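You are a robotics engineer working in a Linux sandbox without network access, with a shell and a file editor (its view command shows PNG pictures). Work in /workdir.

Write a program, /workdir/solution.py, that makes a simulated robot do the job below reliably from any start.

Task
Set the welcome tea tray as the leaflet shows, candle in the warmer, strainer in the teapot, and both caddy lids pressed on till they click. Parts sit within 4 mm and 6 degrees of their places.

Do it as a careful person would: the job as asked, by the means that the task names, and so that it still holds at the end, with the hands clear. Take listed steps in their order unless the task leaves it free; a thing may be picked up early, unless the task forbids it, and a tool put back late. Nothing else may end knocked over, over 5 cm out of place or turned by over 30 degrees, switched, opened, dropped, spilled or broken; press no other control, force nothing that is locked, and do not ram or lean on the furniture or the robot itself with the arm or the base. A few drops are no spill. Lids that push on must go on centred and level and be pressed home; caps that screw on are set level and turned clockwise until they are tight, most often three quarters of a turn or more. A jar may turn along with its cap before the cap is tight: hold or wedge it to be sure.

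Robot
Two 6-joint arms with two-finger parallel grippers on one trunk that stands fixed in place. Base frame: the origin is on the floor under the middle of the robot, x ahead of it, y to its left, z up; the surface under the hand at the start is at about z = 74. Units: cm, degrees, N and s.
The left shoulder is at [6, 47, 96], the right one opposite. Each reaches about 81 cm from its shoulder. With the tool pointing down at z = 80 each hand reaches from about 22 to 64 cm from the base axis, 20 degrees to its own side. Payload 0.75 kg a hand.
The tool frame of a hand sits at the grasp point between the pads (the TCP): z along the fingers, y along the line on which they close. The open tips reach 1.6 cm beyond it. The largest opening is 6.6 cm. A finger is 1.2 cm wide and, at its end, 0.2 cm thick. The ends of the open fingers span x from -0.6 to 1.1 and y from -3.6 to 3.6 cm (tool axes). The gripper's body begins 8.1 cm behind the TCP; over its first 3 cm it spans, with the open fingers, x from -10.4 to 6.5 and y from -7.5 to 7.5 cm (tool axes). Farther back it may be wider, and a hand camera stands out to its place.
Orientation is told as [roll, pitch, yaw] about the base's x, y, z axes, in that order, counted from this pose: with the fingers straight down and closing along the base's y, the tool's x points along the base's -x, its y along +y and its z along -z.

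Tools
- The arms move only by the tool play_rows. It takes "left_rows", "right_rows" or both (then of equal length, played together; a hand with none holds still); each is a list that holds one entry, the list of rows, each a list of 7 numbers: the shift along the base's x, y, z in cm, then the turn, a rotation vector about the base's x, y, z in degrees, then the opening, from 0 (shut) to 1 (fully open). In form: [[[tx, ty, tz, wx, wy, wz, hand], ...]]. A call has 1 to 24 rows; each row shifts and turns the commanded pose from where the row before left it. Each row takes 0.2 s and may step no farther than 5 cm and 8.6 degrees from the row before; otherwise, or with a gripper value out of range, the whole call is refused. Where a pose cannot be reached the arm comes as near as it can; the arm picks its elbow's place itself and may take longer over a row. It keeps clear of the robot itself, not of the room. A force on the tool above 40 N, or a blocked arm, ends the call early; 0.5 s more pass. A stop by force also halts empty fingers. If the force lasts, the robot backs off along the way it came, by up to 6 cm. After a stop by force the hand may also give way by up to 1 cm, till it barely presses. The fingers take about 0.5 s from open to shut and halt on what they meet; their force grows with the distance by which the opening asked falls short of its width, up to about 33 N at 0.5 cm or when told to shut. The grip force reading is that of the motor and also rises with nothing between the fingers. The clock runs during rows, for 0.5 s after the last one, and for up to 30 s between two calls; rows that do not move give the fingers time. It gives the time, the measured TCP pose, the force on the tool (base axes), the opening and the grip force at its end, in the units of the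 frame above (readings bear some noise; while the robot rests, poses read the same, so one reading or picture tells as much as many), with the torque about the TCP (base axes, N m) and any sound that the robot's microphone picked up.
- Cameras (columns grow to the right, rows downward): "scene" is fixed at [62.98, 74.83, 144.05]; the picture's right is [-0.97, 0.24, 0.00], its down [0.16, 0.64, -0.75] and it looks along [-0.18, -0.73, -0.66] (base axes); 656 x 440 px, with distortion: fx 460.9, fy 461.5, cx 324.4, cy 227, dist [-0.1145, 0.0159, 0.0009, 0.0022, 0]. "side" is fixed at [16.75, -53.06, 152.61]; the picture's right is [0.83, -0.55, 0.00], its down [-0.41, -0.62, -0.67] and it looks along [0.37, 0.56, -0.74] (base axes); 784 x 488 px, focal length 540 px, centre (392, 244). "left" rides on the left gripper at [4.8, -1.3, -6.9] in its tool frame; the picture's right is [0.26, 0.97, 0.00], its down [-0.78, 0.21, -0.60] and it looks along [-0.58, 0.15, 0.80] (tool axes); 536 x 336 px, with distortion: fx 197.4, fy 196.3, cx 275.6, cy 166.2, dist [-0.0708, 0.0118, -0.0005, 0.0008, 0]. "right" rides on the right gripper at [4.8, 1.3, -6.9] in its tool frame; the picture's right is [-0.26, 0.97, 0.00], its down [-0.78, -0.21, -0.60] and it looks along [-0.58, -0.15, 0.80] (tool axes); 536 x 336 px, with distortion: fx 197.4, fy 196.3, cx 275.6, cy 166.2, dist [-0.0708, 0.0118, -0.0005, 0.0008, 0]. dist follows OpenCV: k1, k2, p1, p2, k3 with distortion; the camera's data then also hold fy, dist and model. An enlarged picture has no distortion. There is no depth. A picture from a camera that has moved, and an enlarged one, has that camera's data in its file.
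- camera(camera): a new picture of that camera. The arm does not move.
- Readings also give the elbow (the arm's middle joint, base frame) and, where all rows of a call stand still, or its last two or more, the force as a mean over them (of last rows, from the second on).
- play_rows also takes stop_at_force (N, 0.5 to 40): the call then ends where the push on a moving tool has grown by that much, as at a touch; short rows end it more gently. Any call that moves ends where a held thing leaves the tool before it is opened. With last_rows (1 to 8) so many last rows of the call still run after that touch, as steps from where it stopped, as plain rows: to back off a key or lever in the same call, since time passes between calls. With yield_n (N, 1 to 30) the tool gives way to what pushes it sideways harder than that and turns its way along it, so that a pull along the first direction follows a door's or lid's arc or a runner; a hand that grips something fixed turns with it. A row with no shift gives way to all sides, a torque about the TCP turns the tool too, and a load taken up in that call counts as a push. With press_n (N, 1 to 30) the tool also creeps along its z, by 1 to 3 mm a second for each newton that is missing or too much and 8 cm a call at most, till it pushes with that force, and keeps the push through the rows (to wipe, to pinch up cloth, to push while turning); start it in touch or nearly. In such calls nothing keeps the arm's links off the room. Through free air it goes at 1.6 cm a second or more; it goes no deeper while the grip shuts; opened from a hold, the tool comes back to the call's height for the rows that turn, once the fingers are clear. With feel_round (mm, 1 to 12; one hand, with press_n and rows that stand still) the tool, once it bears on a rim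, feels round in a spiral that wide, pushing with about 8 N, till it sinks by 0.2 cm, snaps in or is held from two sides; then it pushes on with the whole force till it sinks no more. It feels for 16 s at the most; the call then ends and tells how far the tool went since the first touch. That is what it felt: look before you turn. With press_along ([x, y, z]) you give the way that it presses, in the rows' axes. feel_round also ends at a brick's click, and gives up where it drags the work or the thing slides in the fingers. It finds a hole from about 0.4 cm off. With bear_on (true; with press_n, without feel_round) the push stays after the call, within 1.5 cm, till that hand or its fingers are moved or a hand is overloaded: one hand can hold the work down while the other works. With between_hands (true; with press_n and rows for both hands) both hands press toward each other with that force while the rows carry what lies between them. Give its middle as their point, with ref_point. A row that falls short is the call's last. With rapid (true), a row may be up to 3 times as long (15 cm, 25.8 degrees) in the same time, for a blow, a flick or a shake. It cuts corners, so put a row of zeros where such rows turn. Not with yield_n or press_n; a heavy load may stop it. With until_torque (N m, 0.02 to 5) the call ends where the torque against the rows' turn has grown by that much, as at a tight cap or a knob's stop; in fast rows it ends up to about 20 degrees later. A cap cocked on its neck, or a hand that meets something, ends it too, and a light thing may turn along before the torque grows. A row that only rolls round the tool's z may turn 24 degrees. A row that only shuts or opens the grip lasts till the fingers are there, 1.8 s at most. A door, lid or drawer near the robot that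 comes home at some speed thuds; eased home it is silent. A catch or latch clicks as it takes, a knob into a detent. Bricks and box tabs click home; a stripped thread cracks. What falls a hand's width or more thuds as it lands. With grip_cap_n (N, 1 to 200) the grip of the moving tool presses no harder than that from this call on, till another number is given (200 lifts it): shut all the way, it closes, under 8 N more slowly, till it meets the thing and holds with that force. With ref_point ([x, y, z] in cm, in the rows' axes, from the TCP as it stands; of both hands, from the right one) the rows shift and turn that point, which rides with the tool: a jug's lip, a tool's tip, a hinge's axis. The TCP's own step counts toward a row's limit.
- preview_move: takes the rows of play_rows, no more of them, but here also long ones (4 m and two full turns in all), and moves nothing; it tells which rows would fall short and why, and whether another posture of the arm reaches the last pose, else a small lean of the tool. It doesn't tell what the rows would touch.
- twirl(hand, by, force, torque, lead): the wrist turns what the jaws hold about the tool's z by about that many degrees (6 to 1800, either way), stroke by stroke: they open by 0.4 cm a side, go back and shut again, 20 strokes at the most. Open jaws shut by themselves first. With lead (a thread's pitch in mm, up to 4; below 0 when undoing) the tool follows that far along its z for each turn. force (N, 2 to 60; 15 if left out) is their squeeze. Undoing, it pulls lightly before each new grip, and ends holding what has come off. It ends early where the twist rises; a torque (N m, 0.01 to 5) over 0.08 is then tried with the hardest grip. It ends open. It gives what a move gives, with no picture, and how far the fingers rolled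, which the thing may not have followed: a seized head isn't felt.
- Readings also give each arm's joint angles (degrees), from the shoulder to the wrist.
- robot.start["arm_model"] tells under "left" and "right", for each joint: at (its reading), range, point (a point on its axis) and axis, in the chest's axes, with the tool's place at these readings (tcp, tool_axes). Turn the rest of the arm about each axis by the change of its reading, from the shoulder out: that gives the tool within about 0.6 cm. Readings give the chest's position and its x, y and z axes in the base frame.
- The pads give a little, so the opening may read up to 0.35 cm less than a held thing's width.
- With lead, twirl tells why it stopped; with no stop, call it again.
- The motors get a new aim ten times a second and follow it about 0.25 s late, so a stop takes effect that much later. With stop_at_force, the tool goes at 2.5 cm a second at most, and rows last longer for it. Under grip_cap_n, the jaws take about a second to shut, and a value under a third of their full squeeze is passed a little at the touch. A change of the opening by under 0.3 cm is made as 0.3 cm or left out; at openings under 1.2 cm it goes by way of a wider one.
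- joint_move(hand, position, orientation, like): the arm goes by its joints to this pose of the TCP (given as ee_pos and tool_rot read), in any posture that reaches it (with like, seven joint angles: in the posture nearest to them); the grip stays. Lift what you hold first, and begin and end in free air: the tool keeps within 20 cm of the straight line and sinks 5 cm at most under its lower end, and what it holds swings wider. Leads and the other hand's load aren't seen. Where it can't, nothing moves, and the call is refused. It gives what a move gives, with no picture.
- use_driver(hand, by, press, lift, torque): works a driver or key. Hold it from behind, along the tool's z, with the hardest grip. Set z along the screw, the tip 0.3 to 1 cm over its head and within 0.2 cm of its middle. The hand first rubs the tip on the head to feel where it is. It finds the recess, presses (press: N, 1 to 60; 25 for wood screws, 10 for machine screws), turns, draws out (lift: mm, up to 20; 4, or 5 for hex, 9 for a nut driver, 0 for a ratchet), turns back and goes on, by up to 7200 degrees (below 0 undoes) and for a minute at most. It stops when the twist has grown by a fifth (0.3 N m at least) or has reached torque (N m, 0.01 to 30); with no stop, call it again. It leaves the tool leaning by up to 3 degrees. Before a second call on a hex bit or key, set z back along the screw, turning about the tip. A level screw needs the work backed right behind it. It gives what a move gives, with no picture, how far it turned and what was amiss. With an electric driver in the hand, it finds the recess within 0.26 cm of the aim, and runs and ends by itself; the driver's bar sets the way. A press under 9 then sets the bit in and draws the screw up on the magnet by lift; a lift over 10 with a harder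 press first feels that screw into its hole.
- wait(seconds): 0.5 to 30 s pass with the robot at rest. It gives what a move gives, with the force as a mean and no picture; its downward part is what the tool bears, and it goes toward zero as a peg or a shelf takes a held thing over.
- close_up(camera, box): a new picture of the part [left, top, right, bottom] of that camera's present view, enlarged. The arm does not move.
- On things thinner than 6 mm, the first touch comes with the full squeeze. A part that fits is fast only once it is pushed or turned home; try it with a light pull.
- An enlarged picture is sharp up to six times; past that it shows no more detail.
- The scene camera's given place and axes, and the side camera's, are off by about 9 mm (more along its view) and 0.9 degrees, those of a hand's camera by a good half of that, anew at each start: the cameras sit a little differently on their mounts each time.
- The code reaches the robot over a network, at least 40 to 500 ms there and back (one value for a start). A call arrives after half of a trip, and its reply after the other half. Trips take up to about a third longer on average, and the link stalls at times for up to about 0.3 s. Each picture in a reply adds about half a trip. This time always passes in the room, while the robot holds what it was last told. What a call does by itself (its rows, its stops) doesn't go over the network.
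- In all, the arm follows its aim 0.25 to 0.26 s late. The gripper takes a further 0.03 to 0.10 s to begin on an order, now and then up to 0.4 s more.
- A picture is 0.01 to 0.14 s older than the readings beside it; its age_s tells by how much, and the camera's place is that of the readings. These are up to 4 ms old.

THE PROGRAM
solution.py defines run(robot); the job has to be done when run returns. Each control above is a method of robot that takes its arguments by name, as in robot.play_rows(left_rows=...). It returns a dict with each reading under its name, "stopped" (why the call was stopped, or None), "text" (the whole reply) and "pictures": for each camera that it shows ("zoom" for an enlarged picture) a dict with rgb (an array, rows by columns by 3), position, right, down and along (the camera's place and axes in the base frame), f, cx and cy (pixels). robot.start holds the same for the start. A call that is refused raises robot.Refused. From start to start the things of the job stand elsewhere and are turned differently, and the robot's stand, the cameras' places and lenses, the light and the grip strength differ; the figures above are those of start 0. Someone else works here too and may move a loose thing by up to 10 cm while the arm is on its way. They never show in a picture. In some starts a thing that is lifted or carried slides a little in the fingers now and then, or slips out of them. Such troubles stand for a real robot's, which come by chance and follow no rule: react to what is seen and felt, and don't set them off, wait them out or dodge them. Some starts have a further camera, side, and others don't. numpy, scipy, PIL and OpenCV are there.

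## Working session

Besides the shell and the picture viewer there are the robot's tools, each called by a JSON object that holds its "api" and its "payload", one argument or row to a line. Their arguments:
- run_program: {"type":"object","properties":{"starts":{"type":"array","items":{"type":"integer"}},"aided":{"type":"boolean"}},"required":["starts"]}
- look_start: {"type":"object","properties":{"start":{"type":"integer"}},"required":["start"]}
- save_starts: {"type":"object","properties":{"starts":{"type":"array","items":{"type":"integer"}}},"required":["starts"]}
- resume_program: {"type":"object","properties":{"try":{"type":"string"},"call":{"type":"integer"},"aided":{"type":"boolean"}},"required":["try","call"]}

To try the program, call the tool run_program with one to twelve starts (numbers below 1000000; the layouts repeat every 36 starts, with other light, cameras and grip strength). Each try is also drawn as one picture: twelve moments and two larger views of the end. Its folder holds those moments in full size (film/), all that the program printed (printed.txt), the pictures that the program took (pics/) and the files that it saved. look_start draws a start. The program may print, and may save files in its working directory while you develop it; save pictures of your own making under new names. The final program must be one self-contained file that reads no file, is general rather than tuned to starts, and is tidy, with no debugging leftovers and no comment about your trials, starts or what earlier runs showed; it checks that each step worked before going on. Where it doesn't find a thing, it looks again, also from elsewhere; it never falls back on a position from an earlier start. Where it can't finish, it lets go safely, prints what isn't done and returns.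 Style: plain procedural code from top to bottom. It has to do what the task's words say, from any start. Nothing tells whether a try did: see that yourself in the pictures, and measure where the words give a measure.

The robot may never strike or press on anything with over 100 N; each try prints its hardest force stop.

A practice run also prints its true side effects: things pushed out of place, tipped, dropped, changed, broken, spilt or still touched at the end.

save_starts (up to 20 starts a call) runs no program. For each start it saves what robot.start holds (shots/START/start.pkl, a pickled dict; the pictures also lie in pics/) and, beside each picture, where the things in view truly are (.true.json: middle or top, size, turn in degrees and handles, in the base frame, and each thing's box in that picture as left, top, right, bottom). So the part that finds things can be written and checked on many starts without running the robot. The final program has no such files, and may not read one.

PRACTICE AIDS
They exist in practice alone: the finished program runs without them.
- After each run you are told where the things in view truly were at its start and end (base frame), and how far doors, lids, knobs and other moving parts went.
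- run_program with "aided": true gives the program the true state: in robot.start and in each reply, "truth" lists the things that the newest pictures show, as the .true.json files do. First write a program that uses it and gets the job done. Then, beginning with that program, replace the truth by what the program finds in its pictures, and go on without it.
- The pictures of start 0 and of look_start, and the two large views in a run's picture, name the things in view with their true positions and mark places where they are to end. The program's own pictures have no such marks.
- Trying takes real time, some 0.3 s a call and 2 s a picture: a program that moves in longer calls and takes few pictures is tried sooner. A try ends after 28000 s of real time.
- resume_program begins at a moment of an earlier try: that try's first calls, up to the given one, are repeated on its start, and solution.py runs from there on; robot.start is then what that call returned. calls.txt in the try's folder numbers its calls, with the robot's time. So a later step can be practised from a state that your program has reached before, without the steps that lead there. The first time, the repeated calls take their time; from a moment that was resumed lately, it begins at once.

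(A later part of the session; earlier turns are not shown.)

{"api": "run_program", "payload": {
  "starts": [119,120,126,130,133,135,136,138,140,143,127,141],
  "aided": true
}}

```text
start 119: the program ran to its end; ended at 951 s after 648 calls; force stops 0; side effects: none; picture: runs/015_start119/film.png
truly, at the start (base frame, cm): welcome tea tray middle [58.3, 2.2, 75.0], turned -89.0 degrees; teapot warmer middle [40.1, 26.5, 76.1], turned -170.0 degrees; warmer candle middle [40.2, 16.5, 74.8], turned 123.0 degrees; steel warmer ring middle [51.6, 23.5, 74.8], turned 90.0 degrees; green teapot middle [63.4, 26.8, 77.7], turned 95.0 degrees; tea strainer middle [41.9, 3.6, 76.5], turned 71.0 degrees; teapot lid middle [40.4, -7.3, 75.5], turned 97.0 degrees; white tea cup middle [66.8, -20.7, 76.6], turned -69.0 degrees; white tea cup middle [69.4, -34.5, 76.6], turned 53.0 degrees; milk portion middle [33.0, -2.0, 75.2], turned 12.0 degrees; milk portion middle [38.8, -14.9, 75.2], turned -107.0 degrees; green tea caddy middle [55.7, -35.4, 77.0], turned -113.0 degrees; red tea caddy middle [39.0, -36.7, 77.0], turned -75.0 degrees; caddy lid middle [55.8, -18.2, 74.8], turned -178.0 degrees; caddy lid middle [53.1, -26.6, 74.8], turned -102.0 degrees; thin red candle middle [44.3, -44.0, 77.9], turned 90.0 degrees
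truly, at the end (base frame, cm): welcome tea tray middle [57.2, 2.5, 75.0], turned -83.0 degrees; teapot warmer middle [59.9, 10.9, 76.7], turned 149.0 degrees; warmer candle middle [59.9, 10.8, 75.8], turned 130.0 degrees; steel warmer ring middle [59.9, 10.7, 79.0], turned 58.0 degrees; green teapot middle [59.5, 10.5, 82.7], turned -142.0 degrees; tea strainer middle [59.9, 10.8, 84.9], turned 88.0 degrees; teapot lid middle [59.8, 10.9, 88.3], turned 126.0 degrees; white tea cup middle [73.0, -25.4, 76.7], turned -75.0 degrees; white tea cup middle [52.3, -0.1, 77.2], turned 101.0 degrees; milk portion middle [49.6, 12.4, 75.9], turned 56.0 degrees; milk portion middle [50.5, 6.9, 75.9], turned -99.0 degrees; green tea caddy middle [62.6, 0.2, 77.6], turned -4.0 degrees; red tea caddy middle [63.4, -6.8, 77.6], turned 61.0 degrees; caddy lid middle [62.6, 0.2, 80.3], turned 124.0 degrees; caddy lid middle [63.4, -6.8, 80.3], turned -166.0 degrees; thin red candle middle [44.3, -44.0, 77.9], turned 90.0 degrees
the right arm was stopped in row 7 (right hand): the held thing left the tool; the commanded pose is now the measured one
Not done: cup 2 in its place

start 120: the program ran to its end; ended at 625 s after 382 calls; force stops 0; side effects: none; picture: runs/015_start120/film.png
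truly, at the start (base frame, cm): welcome tea tray middle [48.6, -9.5, 75.0], turned -91.0 degrees; teapot warmer middle [32.9, 13.9, 76.1], turned -87.0 degrees; warmer candle middle [31.4, 24.0, 74.8], turned -90.0 degrees; steel warmer ring middle [47.7, 19.6, 74.8], turned 165.0 degrees; green teapot middle [69.7, 13.6, 77.7], turned 89.0 degrees; tea strainer middle [33.8, -5.0, 76.5], turned 90.0 degrees; teapot lid middle [31.0, -13.2, 75.5], turned 78.0 degrees; white tea cup middle [61.2, -33.6, 76.6], turned 79.0 degrees; white tea cup middle [49.5, -37.0, 76.6], turned -34.0 degrees; milk portion middle [33.6, -24.5, 75.2], turned 30.0 degrees; milk portion middle [31.7, 3.5, 75.2], turned 36.0 degrees; green tea caddy middle [30.3, -48.4, 77.0], turned 177.0 degrees; red tea caddy middle [66.1, -26.0, 77.0], turned -81.0 degrees; caddy lid middle [39.7, -33.9, 74.8], turned -98.0 degrees; caddy lid middle [57.2, -46.9, 74.8], turned 56.0 degrees; leaf sprig middle [34.3, 32.0, 76.4], turned -96.0 degrees
truly, at the end (base frame, cm): welcome tea tray middle [47.5, -7.8, 75.0], turned -91.0 degrees; teapot warmer middle [51.3, 0.1, 76.7], turned -46.0 degrees; warmer candle middle [51.3, 0.1, 75.8], turned -170.0 degrees; steel warmer ring middle [51.4, 0.0, 79.0], turned 131.0 degrees; green teapot middle [51.0, -0.2, 82.7], turned -150.0 degrees; tea strainer middle [51.4, 0.0, 84.9], turned 76.0 degrees; teapot lid middle [51.4, 0.1, 88.3], turned 123.0 degrees; white tea cup middle [42.2, -17.6, 77.2], turned 99.0 degrees; white tea cup middle [42.3, -9.8, 77.2], turned -1.0 degrees; milk portion middle [41.4, -2.5, 75.9], turned 0.0 degrees; milk portion middle [41.5, 3.0, 75.9], turned 27.0 degrees; green tea caddy middle [52.5, -10.8, 77.6], turned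 -32.0 degrees; red tea caddy middle [52.5, -17.8, 77.6], turned -66.0 degrees; caddy lid middle [52.5, -10.8, 80.3], turned -84.0 degrees; caddy lid middle [52.5, -17.8, 80.3], turned 171.0 degrees; thin red candle middle [39.3, -54.0, 77.9], turned 90.0 degrees
The tray is set.

start 126: the program ran to its end; ended at 767 s after 500 calls; force stops 0; side effects: none; picture: runs/015_start126/film.png
truly, at the start (base frame, cm): welcome tea tray middle [60.1, 6.8, 75.0], turned -91.0 degrees; teapot warmer middle [38.6, 32.7, 76.1], turned 135.0 degrees; warmer candle middle [37.5, 21.4, 74.8], turned 43.0 degrees; steel warmer ring middle [53.8, 33.3, 74.8], turned 107.0 degrees; green teapot middle [69.7, 31.9, 77.7], turned 75.0 degrees; tea strainer middle [37.3, 10.2, 76.5], turned -125.0 degrees; teapot lid middle [41.2, 0.7, 75.5], turned 86.0 degrees; white tea cup middle [59.0, -21.9, 76.6], turned -120.0 degrees; white tea cup middle [68.4, -25.1, 76.6], turned -56.0 degrees; milk portion middle [64.6, -13.2, 75.2], turned 50.0 degrees; milk portion middle [44.6, -6.1, 75.2], turned -65.0 degrees; green tea caddy middle [49.1, -22.7, 77.0], turned -106.0 degrees; red tea caddy middle [48.2, -14.1, 77.0], turned 90.0 degrees; caddy lid middle [38.0, -27.1, 74.8], turned -148.0 degrees; caddy lid middle [36.4, -15.9, 74.8], turned 170.0 degrees; thin red candle middle [44.3, -39.0, 77.9], turned 90.0 degrees
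truly, at the end (base frame, cm): welcome tea tray middle [57.7, 9.0, 75.0], turned -98.0 degrees; teapot warmer middle [62.5, 16.3, 76.7], turned 100.0 degrees; warmer candle middle [62.5, 16.4, 75.8], turned 44.0 degrees; steel warmer ring middle [62.5, 16.3, 79.0], turned 71.0 degrees; green teapot middle [62.0, 16.2, 82.7], turned -160.0 degrees; tea strainer middle [62.3, 16.3, 84.9], turned -100.0 degrees; teapot lid middle [62.3, 16.4, 88.3], turned 116.0 degrees; white tea cup middle [51.1, 0.0, 77.2], turned -93.0 degrees; white tea cup middle [52.2, 7.7, 77.2], turned -14.0 degrees; milk portion middle [52.3, 15.1, 75.9], turned 104.0 degrees; milk portion middle [53.2, 20.6, 75.9], turned -29.0 degrees; green tea caddy middle [62.1, 5.3, 77.6], turned 31.0 degrees; red tea caddy middle [61.2, -1.7, 77.6], turned 166.0 degrees; caddy lid middle [61.2, -1.7, 80.3], turned -26.0 degrees; caddy lid middle [62.1, 5.3, 80.3], turned -146.0 degrees; leaf sprig middle [39.3, 47.0, 76.4], turned -96.0 degrees
the strainer is not where it was
The tray is set.

start 130: the program ran to its end; ended at 902 s after 473 calls; force stops 0; side effects: none; picture: runs/015_start130/film.png
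truly, at the start (base frame, cm): welcome tea tray middle [56.5, -0.1, 75.0], turned -95.0 degrees; teapot warmer middle [34.8, 27.3, 76.1], turned -98.0 degrees; warmer candle middle [31.1, 13.6, 74.8], turned -69.0 degrees; steel warmer ring middle [47.1, 24.2, 74.8], turned 103.0 degrees; green teapot middle [62.4, 25.2, 77.7], turned 98.0 degrees; tea strainer middle [29.8, -16.6, 76.5], turned -39.0 degrees; teapot lid middle [38.3, -6.5, 75.5], turned 136.0 degrees; white tea cup middle [49.4, -24.5, 76.6], turned 61.0 degrees; white tea cup middle [72.9, -23.7, 76.6], turned 133.0 degrees; milk portion middle [36.5, 5.4, 75.2], turned 16.0 degrees; milk portion middle [38.5, -27.2, 75.2], turned -59.0 degrees; green tea caddy middle [28.3, -2.6, 77.0], turned -90.0 degrees; red tea caddy middle [51.7, -33.2, 77.0], turned 129.0 degrees; caddy lid middle [38.7, -20.1, 74.8], turned 95.0 degrees; caddy lid middle [35.9, -35.2, 74.8], turned -10.0 degrees; leaf sprig middle [34.3, 42.0, 76.4], turned -96.0 degrees
truly, at the end (base frame, cm): welcome tea tray middle [54.3, 2.5, 75.0], turned -95.0 degrees; teapot warmer middle [58.6, 10.1, 76.7], turned -139.0 degrees; warmer candle middle [58.7, 10.0, 75.8], turned -74.0 degrees; steel warmer ring middle [58.6, 9.9, 79.0], turned 130.0 degrees; green teapot middle [58.1, 9.6, 82.7], turned -155.0 degrees; tea strainer middle [41.2, 1.3, 76.7], turned -159.0 degrees; teapot lid middle [38.3, -6.5, 75.5], turned 136.0 degrees; white tea cup middle [49.0, 0.9, 77.2], turned 78.0 degrees; white tea cup middle [48.3, -6.9, 77.2], turned 123.0 degrees; milk portion middle [49.1, 13.7, 75.9], turned 26.0 degrees; milk portion middle [48.6, 8.1, 75.9], turned -24.0 degrees; green tea caddy middle [59.0, -1.0, 77.6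], turned 162.0 degrees; red tea caddy middle [58.5, -7.9, 77.6], turned 159.0 degrees; caddy lid middle [59.0, -1.0, 80.3], turned -152.0 degrees; caddy lid middle [58.5, -7.9, 80.3], turned 106.0 degrees; thin red candle middle [39.3, -44.0, 77.9], turned 90.0 degrees
the left arm was stopped in row 7 (left hand): the held thing left the tool; the commanded pose is now the measured one
Not done: strainer in its place, lid in its place

start 133: the program ran to its end; ended at 609 s after 368 calls; force stops 0; side effects: none; picture: runs/015_start133/film.png
truly, at the start (base frame, cm): welcome tea tray middle [52.8, -4.8, 75.0], turned -85.0 degrees; teapot warmer middle [33.4, 17.8, 76.1], turned 32.0 degrees; warmer candle middle [30.9, 1.0, 74.8], turned 110.0 degrees; steel warmer ring middle [46.5, 25.7, 74.8], turned 172.0 degrees; green teapot middle [58.3, 23.1, 77.7], turned 91.0 degrees; tea strainer middle [36.2, -7.3, 76.5], turned 101.0 degrees; teapot lid middle [28.9, -16.8, 75.5], turned -21.0 degrees; white tea cup middle [63.5, -26.6, 76.6], turned 91.0 degrees; white tea cup middle [74.4, -32.6, 76.6], turned -21.0 degrees; milk portion middle [28.4, -28.5, 75.2], turned -55.0 degrees; milk portion middle [51.2, -24.0, 75.2], turned -34.0 degrees; green tea caddy middle [60.8, -41.3, 77.0], turned 148.0 degrees; red tea caddy middle [42.2, -28.5, 77.0], turned -141.0 degrees; caddy lid middle [52.9, -37.5, 74.8], turned -127.0 degrees; caddy lid middle [31.2, -42.9, 74.8], turned 82.0 degrees; thin red candle middle [39.3, -49.0, 77.9], turned 90.0 degrees
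truly, at the end (base frame, cm): welcome tea tray middle [51.6, -3.7, 75.0], turned -86.0 degrees; teapot warmer middle [54.6, 4.5, 76.7], turned 82.0 degrees; warmer candle middle [54.6, 4.4, 75.8], turned 102.0 degrees; steel warmer ring middle [54.5, 4.6, 79.0], turned 129.0 degrees; green teapot middle [54.0, 4.4, 82.7], turned -146.0 degrees; tea strainer middle [54.6, 4.7, 84.9], turned 125.0 degrees; teapot lid middle [54.5, 4.7, 88.3], turned 44.0 degrees; white tea cup middle [46.5, -6.1, 77.2], turned 118.0 degrees; white tea cup middle [79.7, -30.5, 76.6], turned -21.0 degrees; milk portion middle [45.1, 1.0, 75.9], turned 175.0 degrees; milk portion middle [44.6, 6.6, 75.9], turned -35.0 degrees; green tea caddy middle [56.8, -6.3, 77.6], turned -109.0 degrees; red tea caddy middle [57.3, -13.3, 77.6], turned -136.0 degrees; caddy lid middle [56.8, -6.3, 80.3], turned -66.0 degrees; caddy lid middle [57.3, -13.3, 80.3], turned -143.0 degrees; thin red candle middle [39.3, -49.0, 77.9], turned 90.0 degrees
the cup 2 is not where it was
Not done: cup 2 in its place

start 135: the program ran to its end; ended at 754 s after 409 calls; force stops 0; side effects: none; picture: runs/015_start135/film.png
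truly, at the start (base frame, cm): welcome tea tray middle [53.2, -3.1, 75.0], turned -86.0 degrees; teapot warmer middle [35.5, 21.7, 76.1], turned 90.0 degrees; warmer candle middle [37.1, 9.3, 74.8], turned 66.0 degrees; steel warmer ring middle [46.8, 20.8, 74.8], turned 89.0 degrees; green teapot middle [59.3, 22.5, 77.7], turned 90.0 degrees; tea strainer middle [36.6, 1.1, 76.5], turned 90.0 degrees; teapot lid middle [34.9, -9.1, 75.5], turned 88.0 degrees; white tea cup middle [30.2, -32.8, 76.6], turned -67.0 degrees; white tea cup middle [65.5, -33.9, 76.6], turned -11.0 degrees; milk portion middle [28.7, -16.2, 75.2], turned -125.0 degrees; milk portion middle [37.2, -16.0, 75.2], turned -41.0 degrees; green tea caddy middle [46.0, -37.7, 77.0], turned 161.0 degrees; red tea caddy middle [30.4, -42.9, 77.0], turned 2.0 degrees; caddy lid middle [39.5, -23.6, 74.8], turned -51.0 degrees; caddy lid middle [49.4, -28.1, 74.8], turned 69.0 degrees; leaf sprig middle [34.3, 37.0, 76.4], turned -96.0 degrees
truly, at the end (base frame, cm): welcome tea tray middle [53.1, -1.4, 75.0], turned -85.0 degrees; teapot warmer middle [56.1, 6.8, 76.7], turned 52.0 degrees; warmer candle middle [56.2, 6.7, 75.8], turned 130.0 degrees; steel warmer ring middle [56.2, 6.7, 79.0], turned 53.0 degrees; green teapot middle [55.9, 6.4, 82.7], turned -146.0 degrees; tea strainer middle [56.4, 6.8, 84.9], turned 109.0 degrees; teapot lid middle [56.4, 6.7, 88.3], turned 108.0 degrees; white tea cup middle [48.8, -11.6, 77.2], turned -48.0 degrees; white tea cup middle [48.1, -3.9, 77.2], turned 23.0 degrees; milk portion middle [46.6, 3.3, 75.9], turned 95.0 degrees; milk portion middle [46.1, 8.7, 75.9], turned -68.0 degrees; green tea caddy middle [58.3, -4.1, 77.6], turned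 -81.0 degrees; red tea caddy middle [58.9, -11.0, 77.6], turned 154.0 degrees; caddy lid middle [58.9, -11.0, 80.3], turned -24.0 degrees; caddy lid middle [58.3, -4.1, 80.3], turned 159.0 degrees; thin red candle middle [39.3, -49.0, 77.9], turned 90.0 degrees
The tray is set.

start 136: the program ran to its end; ended at 794 s after 532 calls; force stops 0; side effects: none; picture: runs/015_start136/film.png
truly, at the start (base frame, cm): welcome tea tray middle [56.5, -8.7, 75.0], turned -91.0 degrees; teapot warmer middle [38.0, 19.0, 76.1], turned -175.0 degrees; warmer candle middle [41.6, 3.8, 74.8], turned 56.0 degrees; steel warmer ring middle [50.6, 17.3, 74.8], turned 64.0 degrees; green teapot middle [63.7, 17.7, 77.7], turned 88.0 degrees; tea strainer middle [39.8, -4.6, 76.5], turned -26.0 degrees; teapot lid middle [33.6, 8.8, 75.5], turned 76.0 degrees; white tea cup middle [36.4, -16.8, 76.6], turned -27.0 degrees; white tea cup middle [65.4, -32.5, 76.6], turned -155.0 degrees; milk portion middle [42.3, -34.9, 75.2], turned 113.0 degrees; milk portion middle [40.4, -42.2, 75.2], turned -113.0 degrees; green tea caddy middle [38.8, -25.6, 77.0], turned 4.0 degrees; red tea caddy middle [53.0, -30.5, 77.0], turned -1.0 degrees; caddy lid middle [51.4, -44.8, 74.8], turned 157.0 degrees; caddy lid middle [70.7, -43.4, 74.8], turned 110.0 degrees; thin red candle middle [44.3, -54.0, 77.9], turned 90.0 degrees
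truly, at the end (base frame, cm): welcome tea tray middle [53.0, -10.9, 75.0], turned -68.0 degrees; teapot warmer middle [53.4, -2.3, 76.7], turned 92.0 degrees; warmer candle middle [53.5, -2.2, 75.8], turned 75.0 degrees; steel warmer ring middle [53.3, -2.2, 79.0], turned 29.0 degrees; green teapot middle [52.9, -2.6, 82.7], turned -129.0 degrees; tea strainer middle [53.4, -2.3, 84.9], turned -36.0 degrees; teapot lid middle [53.3, -2.2, 88.3], turned 58.0 degrees; white tea cup middle [48.9, -14.7, 77.2], turned -26.0 degrees; white tea cup middle [51.7, -21.9, 77.3], turned -113.0 degrees; milk portion middle [43.3, -3.1, 75.9], turned 78.0 degrees; milk portion middle [45.2, -8.3, 75.9], turned -102.0 degrees; green tea caddy middle [58.7, -11.9, 77.6], turned 30.0 degrees; red tea caddy middle [61.2, -18.4, 77.6], turned 5.0 degrees; caddy lid middle [58.7, -11.9, 80.3], turned -116.0 degrees; caddy lid middle [61.2, -18.4, 80.3], turned 166.0 degrees; thin red candle middle [44.3, -54.0, 77.9], turned 90.0 degrees
the grip on the strainer failed
the hand does not get at the cup 1
The tray is set.

start 138: the program ran to its end; ended at 792 s after 442 calls; force stops 1, the hardest at 40 N; side effects: none; picture: runs/015_start138/film.png
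truly, at the start (base frame, cm): welcome tea tray middle [57.6, -2.7, 75.0], turned -89.0 degrees; teapot warmer middle [37.5, 12.2, 76.1], turned 80.0 degrees; warmer candle middle [32.9, -13.1, 74.8], turned -32.0 degrees; steel warmer ring middle [50.1, 20.5, 74.8], turned 77.0 degrees; green teapot middle [63.9, 21.7, 77.7], turned 96.0 degrees; tea strainer middle [40.6, -15.4, 76.5], turned 176.0 degrees; teapot lid middle [38.4, -37.8, 75.5], turned -75.0 degrees; white tea cup middle [65.8, -41.3, 76.6], turned 136.0 degrees; white tea cup middle [59.0, -32.1, 76.6], turned -8.0 degrees; milk portion middle [39.3, -25.2, 75.2], turned -71.0 degrees; milk portion middle [41.1, -3.7, 75.2], turned 62.0 degrees; green tea caddy middle [54.0, -40.2, 77.0], turned -60.0 degrees; red tea caddy middle [55.6, -22.7, 77.0], turned -168.0 degrees; caddy lid middle [64.4, -23.0, 74.8], turned 99.0 degrees; caddy lid middle [51.3, -32.1, 74.8], turned 174.0 degrees; thin red candle middle [44.3, -49.0, 77.9], turned 90.0 degrees
truly, at the end (base frame, cm): welcome tea tray middle [57.6, -2.7, 75.0], turned -89.0 degrees; teapot warmer middle [61.2, 5.3, 76.7], turned 168.0 degrees; warmer candle middle [61.3, 5.3, 75.8], turned 104.0 degrees; steel warmer ring middle [61.3, 5.2, 79.0], turned 121.0 degrees; green teapot middle [60.7, 4.9, 82.7], turned -149.0 degrees; tea strainer middle [61.0, 5.2, 84.9], turned -162.0 degrees; teapot lid middle [61.1, 5.1, 88.3], turned -69.0 degrees; white tea cup middle [52.5, -12.6, 77.2], turned -138.0 degrees; white tea cup middle [52.4, -4.8, 77.2], turned 13.0 degrees; milk portion middle [51.3, 2.5, 75.9], turned -1.0 degrees; milk portion middle [51.2, 8.0, 75.9], turned 83.0 degrees; green tea caddy middle [62.6, -5.6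, 77.6], turned 55.0 degrees; red tea caddy middle [62.6, -12.7, 77.6], turned -167.0 degrees; caddy lid middle [62.6, -5.6, 80.3], turned 145.0 degrees; caddy lid middle [62.6, -12.7, 80.3], turned -177.0 degrees; thin red candle middle [44.3, -49.0, 77.9], turned 90.0 degrees
the right arm was stopped in row 6 (right hand): the force on the tool passed its limit at 40 N (the readings are from after the stop); the commanded pose is now the measured one
the milk 2 is not where it was
The tray is set.

start 140: the program ran to its end; ended at 791 s after 462 calls; force stops 0; side effects: none; picture: runs/015_start140/film.png
truly, at the start (base frame, cm): welcome tea tray middle [52.4, -9.8, 75.0], turned -87.0 degrees; teapot warmer middle [33.9, 7.9, 76.1], turned 67.0 degrees; warmer candle middle [43.9, 22.5, 74.8], turned 47.0 degrees; steel warmer ring middle [46.6, 13.5, 74.8], turned 90.0 degrees; green teapot middle [59.3, 16.4, 77.7], turned 100.0 degrees; tea strainer middle [32.4, -10.0, 76.5], turned 160.0 degrees; teapot lid middle [28.0, -19.2, 75.5], turned 177.0 degrees; white tea cup middle [52.5, -36.2, 76.6], turned 96.0 degrees; white tea cup middle [74.1, -33.0, 76.6], turned 125.0 degrees; milk portion middle [32.9, -28.6, 75.2], turned 89.0 degrees; milk portion middle [29.2, -38.4, 75.2], turned 108.0 degrees; green tea caddy middle [35.3, -19.6, 77.0], turned 150.0 degrees; red tea caddy middle [41.7, -29.0, 77.0], turned -99.0 degrees; caddy lid middle [41.4, -45.3, 74.8], turned 132.0 degrees; caddy lid middle [40.5, -36.5, 74.8], turned 5.0 degrees; thin red candle middle [39.3, -54.0, 77.9], turned 90.0 degrees
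truly, at the end (base frame, cm): welcome tea tray middle [49.5, -10.9, 75.0], turned -81.0 degrees; teapot warmer middle [51.8, -2.5, 76.7], turned 114.0 degrees; warmer candle middle [51.7, -2.5, 75.8], turned 16.0 degrees; steel warmer ring middle [51.9, -2.6, 79.0], turned 108.0 degrees; green teapot middle [51.5, -2.9, 82.7], turned -140.0 degrees; tea strainer middle [51.8, -2.7, 84.9], turned 151.0 degrees; teapot lid middle [51.7, -2.7, 88.3], turned 67.0 degrees; white tea cup middle [44.7, -13.8, 77.2], turned 120.0 degrees; white tea cup middle [46.0, -21.5, 77.2], turned 69.0 degrees; milk portion middle [41.5, -1.3, 75.9], turned 95.0 degrees; milk portion middle [42.6, -6.8, 75.9], turned -57.0 degrees; green tea caddy middle [54.9, -13.1, 77.6], turned 170.0 degrees; red tea caddy middle [56.0, -20.0, 77.6], turned -83.0 degrees; caddy lid middle [56.0, -20.0, 80.3], turned -138.0 degrees; caddy lid middle [54.9, -13.1, 80.3], turned 27.0 degrees; thin red candle middle [39.3, -54.0, 77.9], turned 90.0 degrees
the warmer is not where it was
the grip on the strainer failed
the grip on the strainer failed
The tray is set.

start 143: the program ran to its end; ended at 915 s after 536 calls; force stops 0; side effects: none; picture: runs/015_start143/film.png
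truly, at the start (base frame, cm): welcome tea tray middle [54.2, 0.3, 75.0], turned 91.0 degrees; teapot warmer middle [34.3, 23.5, 76.1], turned 90.0 degrees; warmer candle middle [34.7, 32.9, 74.8], turned -123.0 degrees; steel warmer ring middle [45.9, 26.3, 74.8], turned 97.0 degrees; green teapot middle [58.9, 25.6, 77.7], turned 100.0 degrees; tea strainer middle [34.2, 2.4, 76.5], turned 99.0 degrees; teapot lid middle [36.7, -6.8, 75.5], turned -53.0 degrees; white tea cup middle [35.9, -17.0, 76.6], turned 110.0 degrees; white tea cup middle [63.4, -19.0, 76.6], turned -2.0 degrees; milk portion middle [30.3, 10.2, 75.2], turned -124.0 degrees; milk portion middle [46.3, -28.1, 75.2], turned -50.0 degrees; green tea caddy middle [59.3, -33.7, 77.0], turned 176.0 degrees; red tea caddy middle [54.2, -21.2, 77.0], turned -152.0 degrees; caddy lid middle [33.9, -36.0, 74.8], turned -22.0 degrees; caddy lid middle [42.4, -36.5, 74.8], turned 48.0 degrees; thin red candle middle [39.3, -44.0, 77.9], turned 90.0 degrees
truly, at the end (base frame, cm): welcome tea tray middle [52.2, -0.6, 75.0], turned 83.0 degrees; teapot warmer middle [47.8, -8.2, 76.7], turned -34.0 degrees; warmer candle middle [47.8, -8.1, 75.8], turned 50.0 degrees; steel warmer ring middle [47.7, -8.2, 79.0], turned -17.0 degrees; green teapot middle [48.3, -8.1, 82.7], turned 24.0 degrees; tea strainer middle [47.9, -8.2, 84.9], turned 86.0 degrees; teapot lid middle [47.8, -8.3, 88.3], turned -21.0 degrees; white tea cup middle [57.6, 0.8, 77.2], turned 112.0 degrees; white tea cup middle [58.6, 8.5, 77.2], turned 62.0 degrees; milk portion middle [57.9, -6.5, 75.9], turned -117.0 degrees; milk portion middle [57.2, -12.0, 75.9], turned -7.0 degrees; green tea caddy middle [47.7, 3.0,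 77.6], turned -148.0 degrees; red tea caddy middle [48.4, 9.9, 77.6], turned -170.0 degrees; caddy lid middle [48.4, 9.9, 80.3], turned 120.0 degrees; caddy lid middle [47.7, 3.0, 80.3], turned 178.0 degrees; thin red candle middle [39.3, -44.0, 77.9], turned 90.0 degrees
the left arm was stopped in row 5 (left hand): the held thing left the tool; the commanded pose is now the measured one
the grip on the strainer failed
The tray is set.

start 127: the program ran to its end; ended at 751 s after 432 calls; force stops 0; side effects: none; picture: runs/015_start127/film.png
truly, at the start (base frame, cm): welcome tea tray middle [61.2, -4.2, 75.0], turned 96.0 degrees; teapot warmer middle [34.8, 25.0, 76.1], turned -1.0 degrees; warmer candle middle [41.9, -18.3, 74.8], turned -75.0 degrees; steel warmer ring middle [46.9, 23.4, 74.8], turned 6.0 degrees; green teapot middle [65.7, 22.3, 77.7], turned 76.0 degrees; tea strainer middle [42.9, 0.8, 76.5], turned 49.0 degrees; teapot lid middle [37.5, 10.1, 75.5], turned 160.0 degrees; white tea cup middle [78.1, -36.5, 76.6], turned -134.0 degrees; white tea cup middle [61.2, -39.2, 76.6], turned 72.0 degrees; milk portion middle [35.7, -13.6, 75.2], turned -78.0 degrees; milk portion middle [53.6, -42.9, 75.2], turned 116.0 degrees; green tea caddy middle [44.9, -41.6, 77.0], turned 63.0 degrees; red tea caddy middle [51.2, -33.6, 77.0], turned 163.0 degrees; caddy lid middle [63.6, -28.4, 74.8], turned -55.0 degrees; caddy lid middle [37.6, -28.3, 74.8], turned -141.0 degrees; leaf sprig middle [39.3, 37.0, 76.4], turned -96.0 degrees
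truly, at the end (base frame, cm): welcome tea tray middle [61.2, -4.2, 75.0], turned 96.0 degrees; teapot warmer middle [58.4, -12.7, 76.7], turned -167.0 degrees; warmer candle middle [58.4, -12.7, 75.8], turned -84.0 degrees; steel warmer ring middle [43.9, -9.8, 74.8], turned -86.0 degrees; green teapot middle [65.7, 22.3, 77.7], turned 76.0 degrees; tea strainer middle [42.9, 0.8, 76.5], turned 49.0 degrees; teapot lid middle [37.5, 10.1, 75.5], turned 160.0 degrees; white tea cup middle [78.1, -36.5, 76.6], turned -134.0 degrees; white tea cup middle [61.2, -39.2, 76.6], turned 72.0 degrees; milk portion middle [36.4, -18.8, 75.3], turned -68.0 degrees; milk portion middle [53.6, -42.9, 75.2], turned 116.0 degrees; green tea caddy middle [44.9, -41.6, 77.0], turned 63.0 degrees; red tea caddy middle [51.2, -33.6, 77.0], turned 163.0 degrees; caddy lid middle [63.6, -28.4, 74.8], turned -55.0 degrees; caddy lid middle [37.6, -28.3, 74.8], turned -141.0 degrees; thin red candle middle [44.3, -49.0, 77.9], turned 90.0 degrees
the warmer is not where it was
the milk 2 does not show in the hand
the milk 2 does not show in the hand
the milk 2 does not show in the hand
the milk 2 does not show in the hand
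the milk 2 does not show in the hand
the milk 2 does not show in the hand
the milk 2 does not show in the hand
the milk 2 does not show in the hand
the milk 2 does not show in the hand
the milk 2 does not show in the hand
the milk 2 does not show in the hand
the milk 2 does not show in the hand
the milk 2 does not show in the hand
the milk 2 does not show in the hand
the milk 2 does not show in the hand
Not done: ring in its place, teapot in its place, strainer in its place, lid in its place, green in its place, red in its place, cap 1 in its place, cap 2 in its place, cup 1 in its place, cup 2 in its place, milk 1 in its place, milk 2 in its place, cap 1 clicked, cap 2 clicked

start 141: the program ran to its end; ended at 720 s after 417 calls; force stops 0; side effects: none; picture: runs/015_start141/film.png
truly, at the start (base frame, cm): welcome tea tray middle [50.8, -4.0, 75.0], turned -90.0 degrees; teapot warmer middle [32.7, 20.6, 76.1], turned -162.0 degrees; warmer candle middle [65.6, -9.2, 74.8], turned -73.0 degrees; steel warmer ring middle [48.3, 20.1, 74.8], turned 165.0 degrees; green teapot middle [62.1, 21.9, 77.7], turned 83.0 degrees; tea strainer middle [31.7, 7.0, 76.5], turned -20.0 degrees; teapot lid middle [31.4, -40.8, 75.5], turned 53.0 degrees; white tea cup middle [43.4, -36.5, 76.6], turned 119.0 degrees; white tea cup middle [67.0, -39.1, 76.6], turned -88.0 degrees; milk portion middle [29.4, -17.4, 75.2], turned 143.0 degrees; milk portion middle [57.4, -24.2, 75.2], turned -13.0 degrees; green tea caddy middle [40.7, -27.7, 77.0], turned -31.0 degrees; red tea caddy middle [33.0, -32.2, 77.0], turned 66.0 degrees; caddy lid middle [65.9, -18.0, 74.8], turned 87.0 degrees; caddy lid middle [36.4, -4.5, 74.8], turned 86.0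 degrees; thin red candle middle [39.3, -49.0, 77.9], turned 90.0 degrees
truly, at the end (base frame, cm): welcome tea tray middle [50.8, -2.3, 75.0], turned -90.0 degrees; teapot warmer middle [54.4, 5.7, 76.7], turned 172.0 degrees; warmer candle middle [54.5, 5.6, 75.8], turned 37.0 degrees; steel warmer ring middle [54.4, 5.6, 79.0], turned 136.0 degrees; green teapot middle [53.9, 5.4, 82.7], turned -150.0 degrees; tea strainer middle [54.3, 5.7, 84.9], turned 37.0 degrees; teapot lid middle [54.4, 5.7, 88.3], turned -124.0 degrees; white tea cup middle [45.6, -4.3, 77.2], turned 149.0 degrees; white tea cup middle [45.7, -12.1, 77.2], turned -62.0 degrees; milk portion middle [44.5, 2.9, 75.9], turned -111.0 degrees; milk portion middle [44.6, 8.5, 75.9], turned 17.0 degrees; green tea caddy middle [55.9, -5.2, 77.6], turned 0.0 degrees; red tea caddy middle [55.9, -12.3, 77.6], turned 134.0 degrees; caddy lid middle [55.9, -12.3, 80.3], turned 92.0 degrees; caddy lid middle [55.9, -5.2, 80.3], turned 76.0 degrees; thin red candle middle [39.3, -49.0, 77.9], turned 90.0 degrees
the warmer is not where it was
The tray is set.
```

```bash
cd /workdir && cat sh.sh; grep -n "TROUBLE\|find\|LOST\|recognise\|>>" runs/015_start119/log.txt | cut -c1-200 | head -60; echo; grep -n "TROUBLE\|find\|LOST\|recognise\|>>" runs/015_start130/log.txt | cut -c1-200| head -60
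```

```text
#!/bin/bash
# sh.sh run_start from to [filter]
awk -F'|' -v a=$2 -v b=$3 '$1>=a && $1<=b' runs/$1/log.txt | grep -v "${4:-zzzz}" | cut -c1-${5:-170}
7:45|find tray left [57.46  3.33 74.00]
8:47|   recognise tray 0.84 [-0.19 -0.09 -0.02  0.02  0.02 -0.99]
175:289|      >> None ['heard: snap']
195:321|      >> None ['heard: snap']
202:334|      >> stopped in row 7 (right hand): the held thing left the tool; the commanded pose is now the measured one ['stopped in row 7 (right hand): the held thing left the tool; the commanded po
203:334|TROUBLE the right arm was stopped in row 7 (right hand): the held thing left the tool; the commanded pose is now the measured one
204:335|find cup 1 right [ 57.18 -10.05  74.00]
205:339|   recognise level 0.41 [57.13 -9.78 74.00] False
206:339|   recognise askew 0.47 [57.29 -9.70 74.07] lean 15
207:341|   recognise level 0.32 [57.19 -9.79 74.00] False
208:341|   recognise askew 0.39 [56.84 -9.58 74.37] lean 16
209:341|   recognise askew 0.43 [ 71.95 -24.05  76.16] lean 18
210:343|   recognise level 0.30 [57.48 -9.73 74.02] False
211:343|   recognise askew 0.31 [57.28 -9.99 73.73] lean 8
212:343|   recognise askew 0.39 [ 71.67 -24.25  76.16] lean 15
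213:372|   recognise level 0.31 [57.45 -9.72 74.02] False
214:372|   recognise askew 0.31 [57.05 -9.59 73.55] lean 12
215:372|   recognise level 0.32 [ 73.47 -24.07  73.98] False
216:372|   recognise askew 0.38 [ 73.97 -24.13  74.14] lean 8
217:372|   recognise askew 0.37 [ 71.73 -23.47  76.00] lean 14
218:401|   recognise level 0.35 [57.19 -9.49 74.00] False
219:401|   recognise askew 0.45 [59.18 -9.32 74.61] lean 26
220:401|   recognise level 0.36 [ 73.46 -24.03  73.97] False
221:401|   recognise askew 0.39 [ 73.88 -24.18  74.06] lean 6
222:401|   recognise askew 0.40 [74.56 50.11 75.09] lean 19
249:445|find milk 1 left [49.41 13.27 74.43]
250:447|   recognise level 0.38 [49.39 13.30 74.43] True
251:447|   recognise askew 0.68 [49.47 13.26 75.18] lean 10
252:447|   recognise askew 0.71 [48.95 13.25 75.81] lean 3
307:535|find teapot left [59.77 11.65 79.13]
308:537|   LOST lid 0.18 77
309:537|   recognise level 0.55 [59.97 11.50 79.14] True
310:537|   recognise askew 0.61 [59.93 11.50 79.19] lean 2
311:537|find ring left [59.84 11.50 78.22]
312:539|   recognise level 0.60 [59.90 11.53 78.22] True
313:539|   recognise askew 0.58 [59.58 11.72 78.11] lean 1
314:539|find lid left [59.80 11.65 86.79]
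315:541|   recognise level 0.58 [60.14 11.60 86.81] True
316:541|   recognise askew 0.60 [60.16 11.63 86.88] lean 1
317:541|find strainer left [59.76 11.56 82.48]
318:543|   recognise level 0.41 [59.81 11.55 82.48] True
319:543|   recognise askew 0.58 [59.98 11.50 82.45] lean 2

7:43|find tray left [55.03  2.83 74.00]
8:45|   recognise tray 0.83 [ 0.04  0.04 -0.03  0.02  0.01  0.33]
98:171|find teapot left [59.38 10.63 79.27]
99:173|   recognise level 0.69 [59.27 10.32 79.27] True
100:173|   recognise askew 0.72 [59.46 10.17 79.18] lean 1
106:185|      >> stopped in row 7 (left hand): the held thing left the tool; the commanded pose is now the measured one ['stopped in row 7 (left hand): the held thing left the tool; the commanded pose
107:185|TROUBLE the left arm was stopped in row 7 (left hand): the held thing left the tool; the commanded pose is now the measured one
108:186|find strainer right [43.53 -8.83 74.00]
109:189|   recognise level 0.25 [45.59 -8.54 74.00] False
110:189|   recognise askew 0.28 [45.24 -8.31 74.48] lean 24
111:189|   recognise level 0.25 [ 34.43 -12.05  74.00] False
112:189|   recognise askew 0.32 [ 34.15 -11.88  73.51] lean 3
113:189|   recognise askew 0.29 [ 33.44 -11.39  75.32] lean 13
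114:191|   recognise level 0.28 [45.71 -8.35 74.01] False
115:191|   recognise askew 0.30 [45.22 -8.42 74.94] lean 23
116:191|   recognise level 0.25 [ 34.41 -11.95  74.00] False
117:191|   recognise askew 0.28 [ 34.12 -11.57  73.77] lean 5
118:191|   recognise askew 0.24 [ 34.95 -11.46  75.26] lean 6
119:193|   recognise level 0.26 [45.72 -8.48 74.00] False
120:193|   recognise askew 0.34 [45.39 -8.57 74.67] lean 24
121:193|   recognise level 0.31 [ 33.03 -11.29  73.99] False
122:193|   recognise askew 0.29 [ 32.83 -11.52  74.09] lean 15
123:193|   recognise askew 0.23 [ 34.89 -11.43  75.08] lean 5
124:222|   recognise level 0.29 [45.67 -8.38 73.99] False
125:222|   recognise askew 0.34 [45.41 -8.54 74.68] lean 23
126:222|   recognise level 0.31 [ 32.91 -11.07  73.97] False
127:222|   recognise askew 0.32 [ 33.39 -11.46  73.88] lean 18
128:251|   recognise level 0.29 [45.69 -8.38 73.99] False
129:251|   recognise askew 0.34 [45.41 -8.55 74.69] lean 24
130:251|   recognise level 0.32 [ 32.90 -11.08  73.97] False
131:251|   recognise askew 0.28 [ 33.12 -11.53  74.05] lean 13
132:251|   recognise askew 0.40 [69.67 50.23 75.06] lean 27
184:332|      >> None ['heard: snap']
204:363|      >> None ['heard: snap']
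```

```bash
cd /workdir && grep -n "TROUBLE\|find\|LOST\|recognise\|>>" runs/015_start133/log.txt | cut -c1-200 | tail -20; echo; head -120 runs/015_start127/log.txt | cut -c1-180; python3 ends.py 015
```

```text
7:40|find tray left [51.87 -2.97 74.00]
8:42|   recognise tray 0.83 [-0.06  0.01 -0.03  0.02  0.02 -0.31]
150:264|      >> None ['heard: snap']
170:295|      >> None ['heard: snap']
186:318|   LOST cup 2 0.20 163
188:318|TROUBLE the cup 2 is not where it was
189:319|find cup 2 right [ 75.06 -31.88  73.96]
190:321|   recognise level 0.21 [ 75.26 -31.28  73.96] False
191:321|   recognise askew 0.26 [ 76.32 -31.01  75.08] lean 13
192:321|   recognise level 0.80 [ 80.13 -29.78  74.00] False
193:321|   recognise askew 0.80 [ 80.28 -29.78  73.84] lean 0
194:321|   recognise askew 0.73 [ 79.40 -29.83  74.81] lean 0

30|warmer -> warmer left cost 8.4 tilt 30 spot True
32|   locate 0.83 [ 0.00 -0.00  0.00  0.00  0.01 -0.00]
36|   locate 0.72 [-0.00 -0.00 -0.00 -0.01  0.00 -0.00]
38|   grip miss [ 0.17 -0.05  0.11] width 0.36
39|  set down warmer None [46.00 -9.50 74.00]
42|   in hand 0.75 [-0.29 -0.01  0.17  0.53  0.01  2.01]
44|   lower from [-0.19  0.04 -0.04] to -0.15 left [-0.04 -0.20 -0.03]
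45|   in hand 0.73 [-0.04  0.04 -0.02 -0.50 -0.17  0.37]
45|   down? [ 0.02 -0.18  0.01] highest 0.06 lean 0.7
46|   sprang [-0.02 -0.02  0.00] 5
48|   let go level 0.80 [ 0.04 -0.04  0.07] askew 0.82 [ 0.04 -0.04  0.08] lean 0.4 turn 0.0
48|   seat None lost False
48|warmer -> warmer right cost 1.9 tilt 15 spot False
51|   locate 0.27 [ 0.03  0.36 -0.00  0.01  0.01  0.00]
51|TROUBLE the warmer is not where it was
52|find warmer right [46.05 -9.71 74.07]
54|   recognise level 0.76 [43.12 -8.91 74.07] False
54|   recognise askew 0.77 [43.32 -8.88 73.87] lean 3
54|   recognise level 0.77 [43.09 -8.90 74.00] False
54|   recognise askew 0.77 [43.20 -8.95 73.95] lean 2
54|   recognise askew 0.77 [43.02 -8.98 74.14] lean 1
54|warmer -> warmer right cost 1.9 tilt 15 spot False
56|   locate 0.79 [ 0.00  0.00  0.00  0.04 -0.02  0.00]
59|   locate 0.72 [-0.00 -0.00  0.00  0.02  0.03  0.00]
60|   grip miss [0.07 0.01 0.10] width 0.36
61|  set down warmer warmer [ 59.27 -12.33  74.75]
63|   in hand 0.69 [-0.12 -0.18  0.14  1.39  0.23  0.65]
65|   in hand 0.69 [ 0.00 -0.01 -0.00  0.09  0.02 -0.02]
70|   lower from [-0.00 -0.15  1.21] to -0.15 left [0.08 0.06 0.64]
71|   in hand 0.68 [ 0.00 -0.00  0.00  0.04 -0.08 -0.06]
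71|   down? [0.08 0.00 0.64] highest 0.68 lean 0.6
74|   lower from [0.01 0.04 1.26] to -0.15 left [ 0.02 -0.01  0.37]
75|   lower from [0.01 0.04 1.26] to -0.45 left [-0.10 -0.01  0.00]
76|   in hand 0.68 [-0.02  0.01  0.01 -0.02 -0.03  0.10]
76|   down? [-0.06  0.01  0.02] highest 0.14 lean 1.5
77|   sprang [-0.03  0.00 -0.01] 5
79|   let go level 0.81 [-0.06 -0.09 -0.04] askew 0.81 [-0.06 -0.08 -0.05] lean 0.5 turn 0.0
79|   seat warmer lost False
79|candle -> candle right cost 4.7 tilt 12 spot False
81|   locate 0.58 [ 0.00 -0.01 -0.01  0.00  0.01  0.00]
84|   locate 0.80 [-0.00 -0.00  0.01 -0.00 -0.02  0.00]
85|   grip miss [ 0.06  0.10 -0.08] width 3.69
86|  set down candle None [ 46.00 -17.00  74.00]
88|   in hand 0.70 [ 0.01 -0.05  0.03  0.03 -0.02 -0.14]
90|   lower from [-0.11 -0.01  0.47] to -0.15 left [0.13 0.15 0.09]
91|   in hand 0.71 [-0.03 -0.01  0.02 -0.09 -0.10 -0.03]
91|   down? [0.14 0.13 0.10] highest 0.14 lean 1.4
92|   sprang [ 0.07 -0.06  0.16] 5
94|   let go level 0.70 [ 0.06  0.02 -0.06] askew 0.65 [-0.02 -0.01 -0.02] lean 2.8 turn 0.0
94|   seat None lost False
94|candle -> candle right cost 5.1 tilt 12 spot False
96|   locate 0.67 [-0.00  0.00 -0.01 -0.01  0.02  0.00]
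99|   locate 0.70 [ 0.01 -0.00 -0.01 -0.01  0.02 -0.00]
100|   grip miss [-0.07 -0.03 -0.01] width 3.69
101|  set down candle candle [ 59.14 -12.41  75.11]
103|   in hand 0.80 [ 0.08 -0.05 -0.22  1.94  0.11 -0.39]
105|   in hand 0.81 [ 0.01  0.01 -0.02 -0.59 -0.55  0.10]
110|   lower from [0.01 0.10 1.12] to -0.15 left [0.26 0.08 0.45]
111|   in hand 0.80 [-0.01  0.02  0.03 -2.60 -0.06  0.44]
111|   down? [0.18 0.08 0.45] highest 0.56 lean 3.5
117|   lower from [0.17 0.04 1.01] to -0.15 left [-0.01  0.03  0.08]
118|   in hand 0.67 [-0.03 -0.04  0.07  0.40  0.21 -0.14]
118|   down? [ 0.01 -0.01  0.03] highest 0.04 lean 0.4
119|   sprang [ 0.11 -0.13  0.09] 0
121|   let go level 0.68 [-0.04 -0.00  0.02] askew 0.80 [-0.12 -0.05 -0.05] lean 2.9 turn 0.0
121|   seat candle lost False
121|ring -> ring left cost 8.9 tilt 30 spot True
125|   locate 0.73 [ 0.00 -0.00  0.00  0.00 -0.02 -0.00]
129|   locate 0.69 [ 0.00 -0.00  0.00  0.02  0.01  0.00]
130|   grip miss [ 0.01  0.19 -0.11] width 0.26
131|  set down ring None [44.50 -9.50 74.00]
133|   in hand 0.64 [-0.30  0.04  0.23  0.79 -0.16  2.09]
135|   lower from [ 0.18 -0.22  0.75] to -0.15 left [ 0.10 -0.05 -0.05]
136|   in hand 0.62 [-0.02  0.01 -0.03 -0.35 -0.52  0.18]
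136|   down? [ 0.07 -0.08 -0.01] highest 0.03 lean 0.5
137|   sprang [-0.08 -0.03  0.02] 5
139|   let go level 0.68 [-0.08 -0.01 -0.02] askew 0.68 [-0.07 -0.02 -0.03] lean 0.5 turn 0.0
139|   seat None lost False
139|   first place milk 2 7.1 -> inf
139|milk 2 -> milk 2 right cost 9.6 tilt 48 spot False
143|   locate 0.77 [ 0.00  0.00  0.00 -0.02 -0.01 -0.00]
146|   locate 0.82 [ 0.01 -0.00  0.00  0.02  0.01  0.00]
147|   grip miss [-0.04 -0.01 -0.11] width 3.25
148|  set down milk 2 milk 2 [68.75 -8.48 74.77]
151|   in hand 0.83 [-0.10 -0.05 -0.18  0.21 -0.01 -0.29]
153|   in hand 0.78 [ 0.00  0.02  0.00 -0.02 -0.05  0.09]
156|   lower from [-0.07  0.02  0.89] to -0.15 left [0.28 0.16 0.71]
157|   in hand 0.78 [ 0.09  0.03 -0.20 -1.01  5.00  1.35]
157|   down? [-0.01  0.09  0.82] highest 0.94 lean 4.9
160|   lower from [ 0.06 -0.04  1.13] to -0.15 left [ 0.10 -0.02  0.31]
161|   lower from [ 0.06 -0.04  1.13] to -0.45 left [0.11 0.02 0.25]
162|   in hand 0.00 [ 0.00  0.00 -0.00  0.00 -0.00  0.00]
162|TROUBLE the milk 2 does not show in the hand
164|  set down milk 2 milk 2 [68.73 -8.46 74.77]
166|   in hand 0.80 [ 0.05  0.03 -0.13 -0.00  1.28  0.16]
168|   in hand 0.73 [ 0.01  0.00 -0.01  0.05  0.11 -0.03]
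172|   lower from [ 0.03 -0.04  1.25] to -0.15 left [0.14 0.12 0.31]
173|   lower from [ 0.03 -0.04  1.25] to -0.45 left [0.15 0.15 0.13]
174|   in hand 0.00 [ 0.00  0.00 -0.00 -0.00  0.00  0.00]
174|TROUBLE the milk 2 does not show in the hand
176|  set down milk 2 milk 2 [68.74 -8.45 74.77]
178|   in hand 0.76 [-0.03  0.00 -0.18  0.45 -2.13 -0.34]
180|   in hand 0.82 [ 0.08 -0.01 -0.04  0.36  3.96 -0.43]
182|   lower from [-0.05  0.04  1.01] to -0.15 left [0.14 0.16 0.50]
183|   lower from [-0.05  0.04  1.01] to -0.45 left [0.20 0.18 0.36]
184|   in hand 0.00 [ 0.00  0.00 -0.00 -0.00 -0.00  0.00]
184|TROUBLE the milk 2 does not show in the hand
186|  set down milk 2 None [ 37.00 -18.50  74.00]
189|   in hand 0.72 [ 0.05 -0.01 -0.21 -0.14  4.29 -0.03]
191|   lower from [0.03 0.09 0.53] to -0.15 left [-0.04  0.04  0.15]
192|   lower from [0.03 0.09 0.53] to -0.45 left [ 0.15  0.02 -0.01]
193|   in hand 0.78 [-0.07 -0.04  0.16 -0.75 -0.88 -0.06]
193|   down? [ 0.12 -0.06  0.01] highest 0.04 lean 1.2
194|   sprang [0.36 0.01 0.22] 5
196|   let go level 0.82 [-0.00  0.04  0.05] askew 0.82 [-0.05  0.08  0.02] lean 1.9 turn 0.0
196|   seat None lost False
196|   first place milk 2 7.8 -> inf
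196|milk 2 -> milk 2 right cost 10.3 tilt 48 spot False
199|   locate 0.70 [ 0.00 -0.01 -0.01  0.00  0.00  0.00]
202|   locate 0.77 [ 0.01 -0.02 -0.00 -0.01 -0.01  0.00]
015_start119 war +0.05 +0.17 (+0.05 -0.15) can +0.15 +0.16 (-0.01 -0.34) rin +0.25 +0.15 (+0.14 +0.05) tea +0.14 +0.16 (+0.19 +0.06) yaw +1 str +0.15 +0.16 (+0.14 +0.02) lid +0.04 +0.07 (+0.10 +0.03)
015_start120 war +0.10 +0.13 (+0.08 -0.03) can +0.10 +0.13 (-0.13 -0.05) rin +0.20 +0.23 (+0.15 +0.11) tea +0.15 +0.26 (+0.06 +0.27) yaw +1 str +0.20 +0.23 (+0.11 +0.14) lid +0.10 +0.23 (-0.00 +0.16)
015_start126 war +0.10 +0.07 (+0.09 +0.00) can +0.00 +0.06 (-0.07 -0.11) rin +0.10 +0.07 (+0.12 +0.02) tea +0.04 +0.03 (-0.09 +0.00) yaw -2 str +0.13 -0.12 (+0.06 -0.02) lid +0.03 -0.14 (+0.01 -0.11)
015_start127 war -0.10 +0.14 (-0.07 +0.17) can -0.10 +0.14 (-0.09 +0.22) rin +4.42 +14.22 (+4.42 +14.48) tea +33.38 -10.90 (+33.49 -10.96) yaw +40 str +15.07 +14.02 (+15.11 +14.19) lid +24.92 +18.33 (+25.01 +18.55)Traceback (most recent call last):
  File "/workdir/ends.py", line 19, in <module>
    d=apply(inverse(T),p)[:2]-RECESSES['warmer'][:2]; e=apply(inverse(Te),things[k]['pose'][:3,3])[:2]-RECESSES['warmer'][:2]
                                                                          ~~~~~~^^^
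KeyError: 'strainer'
```

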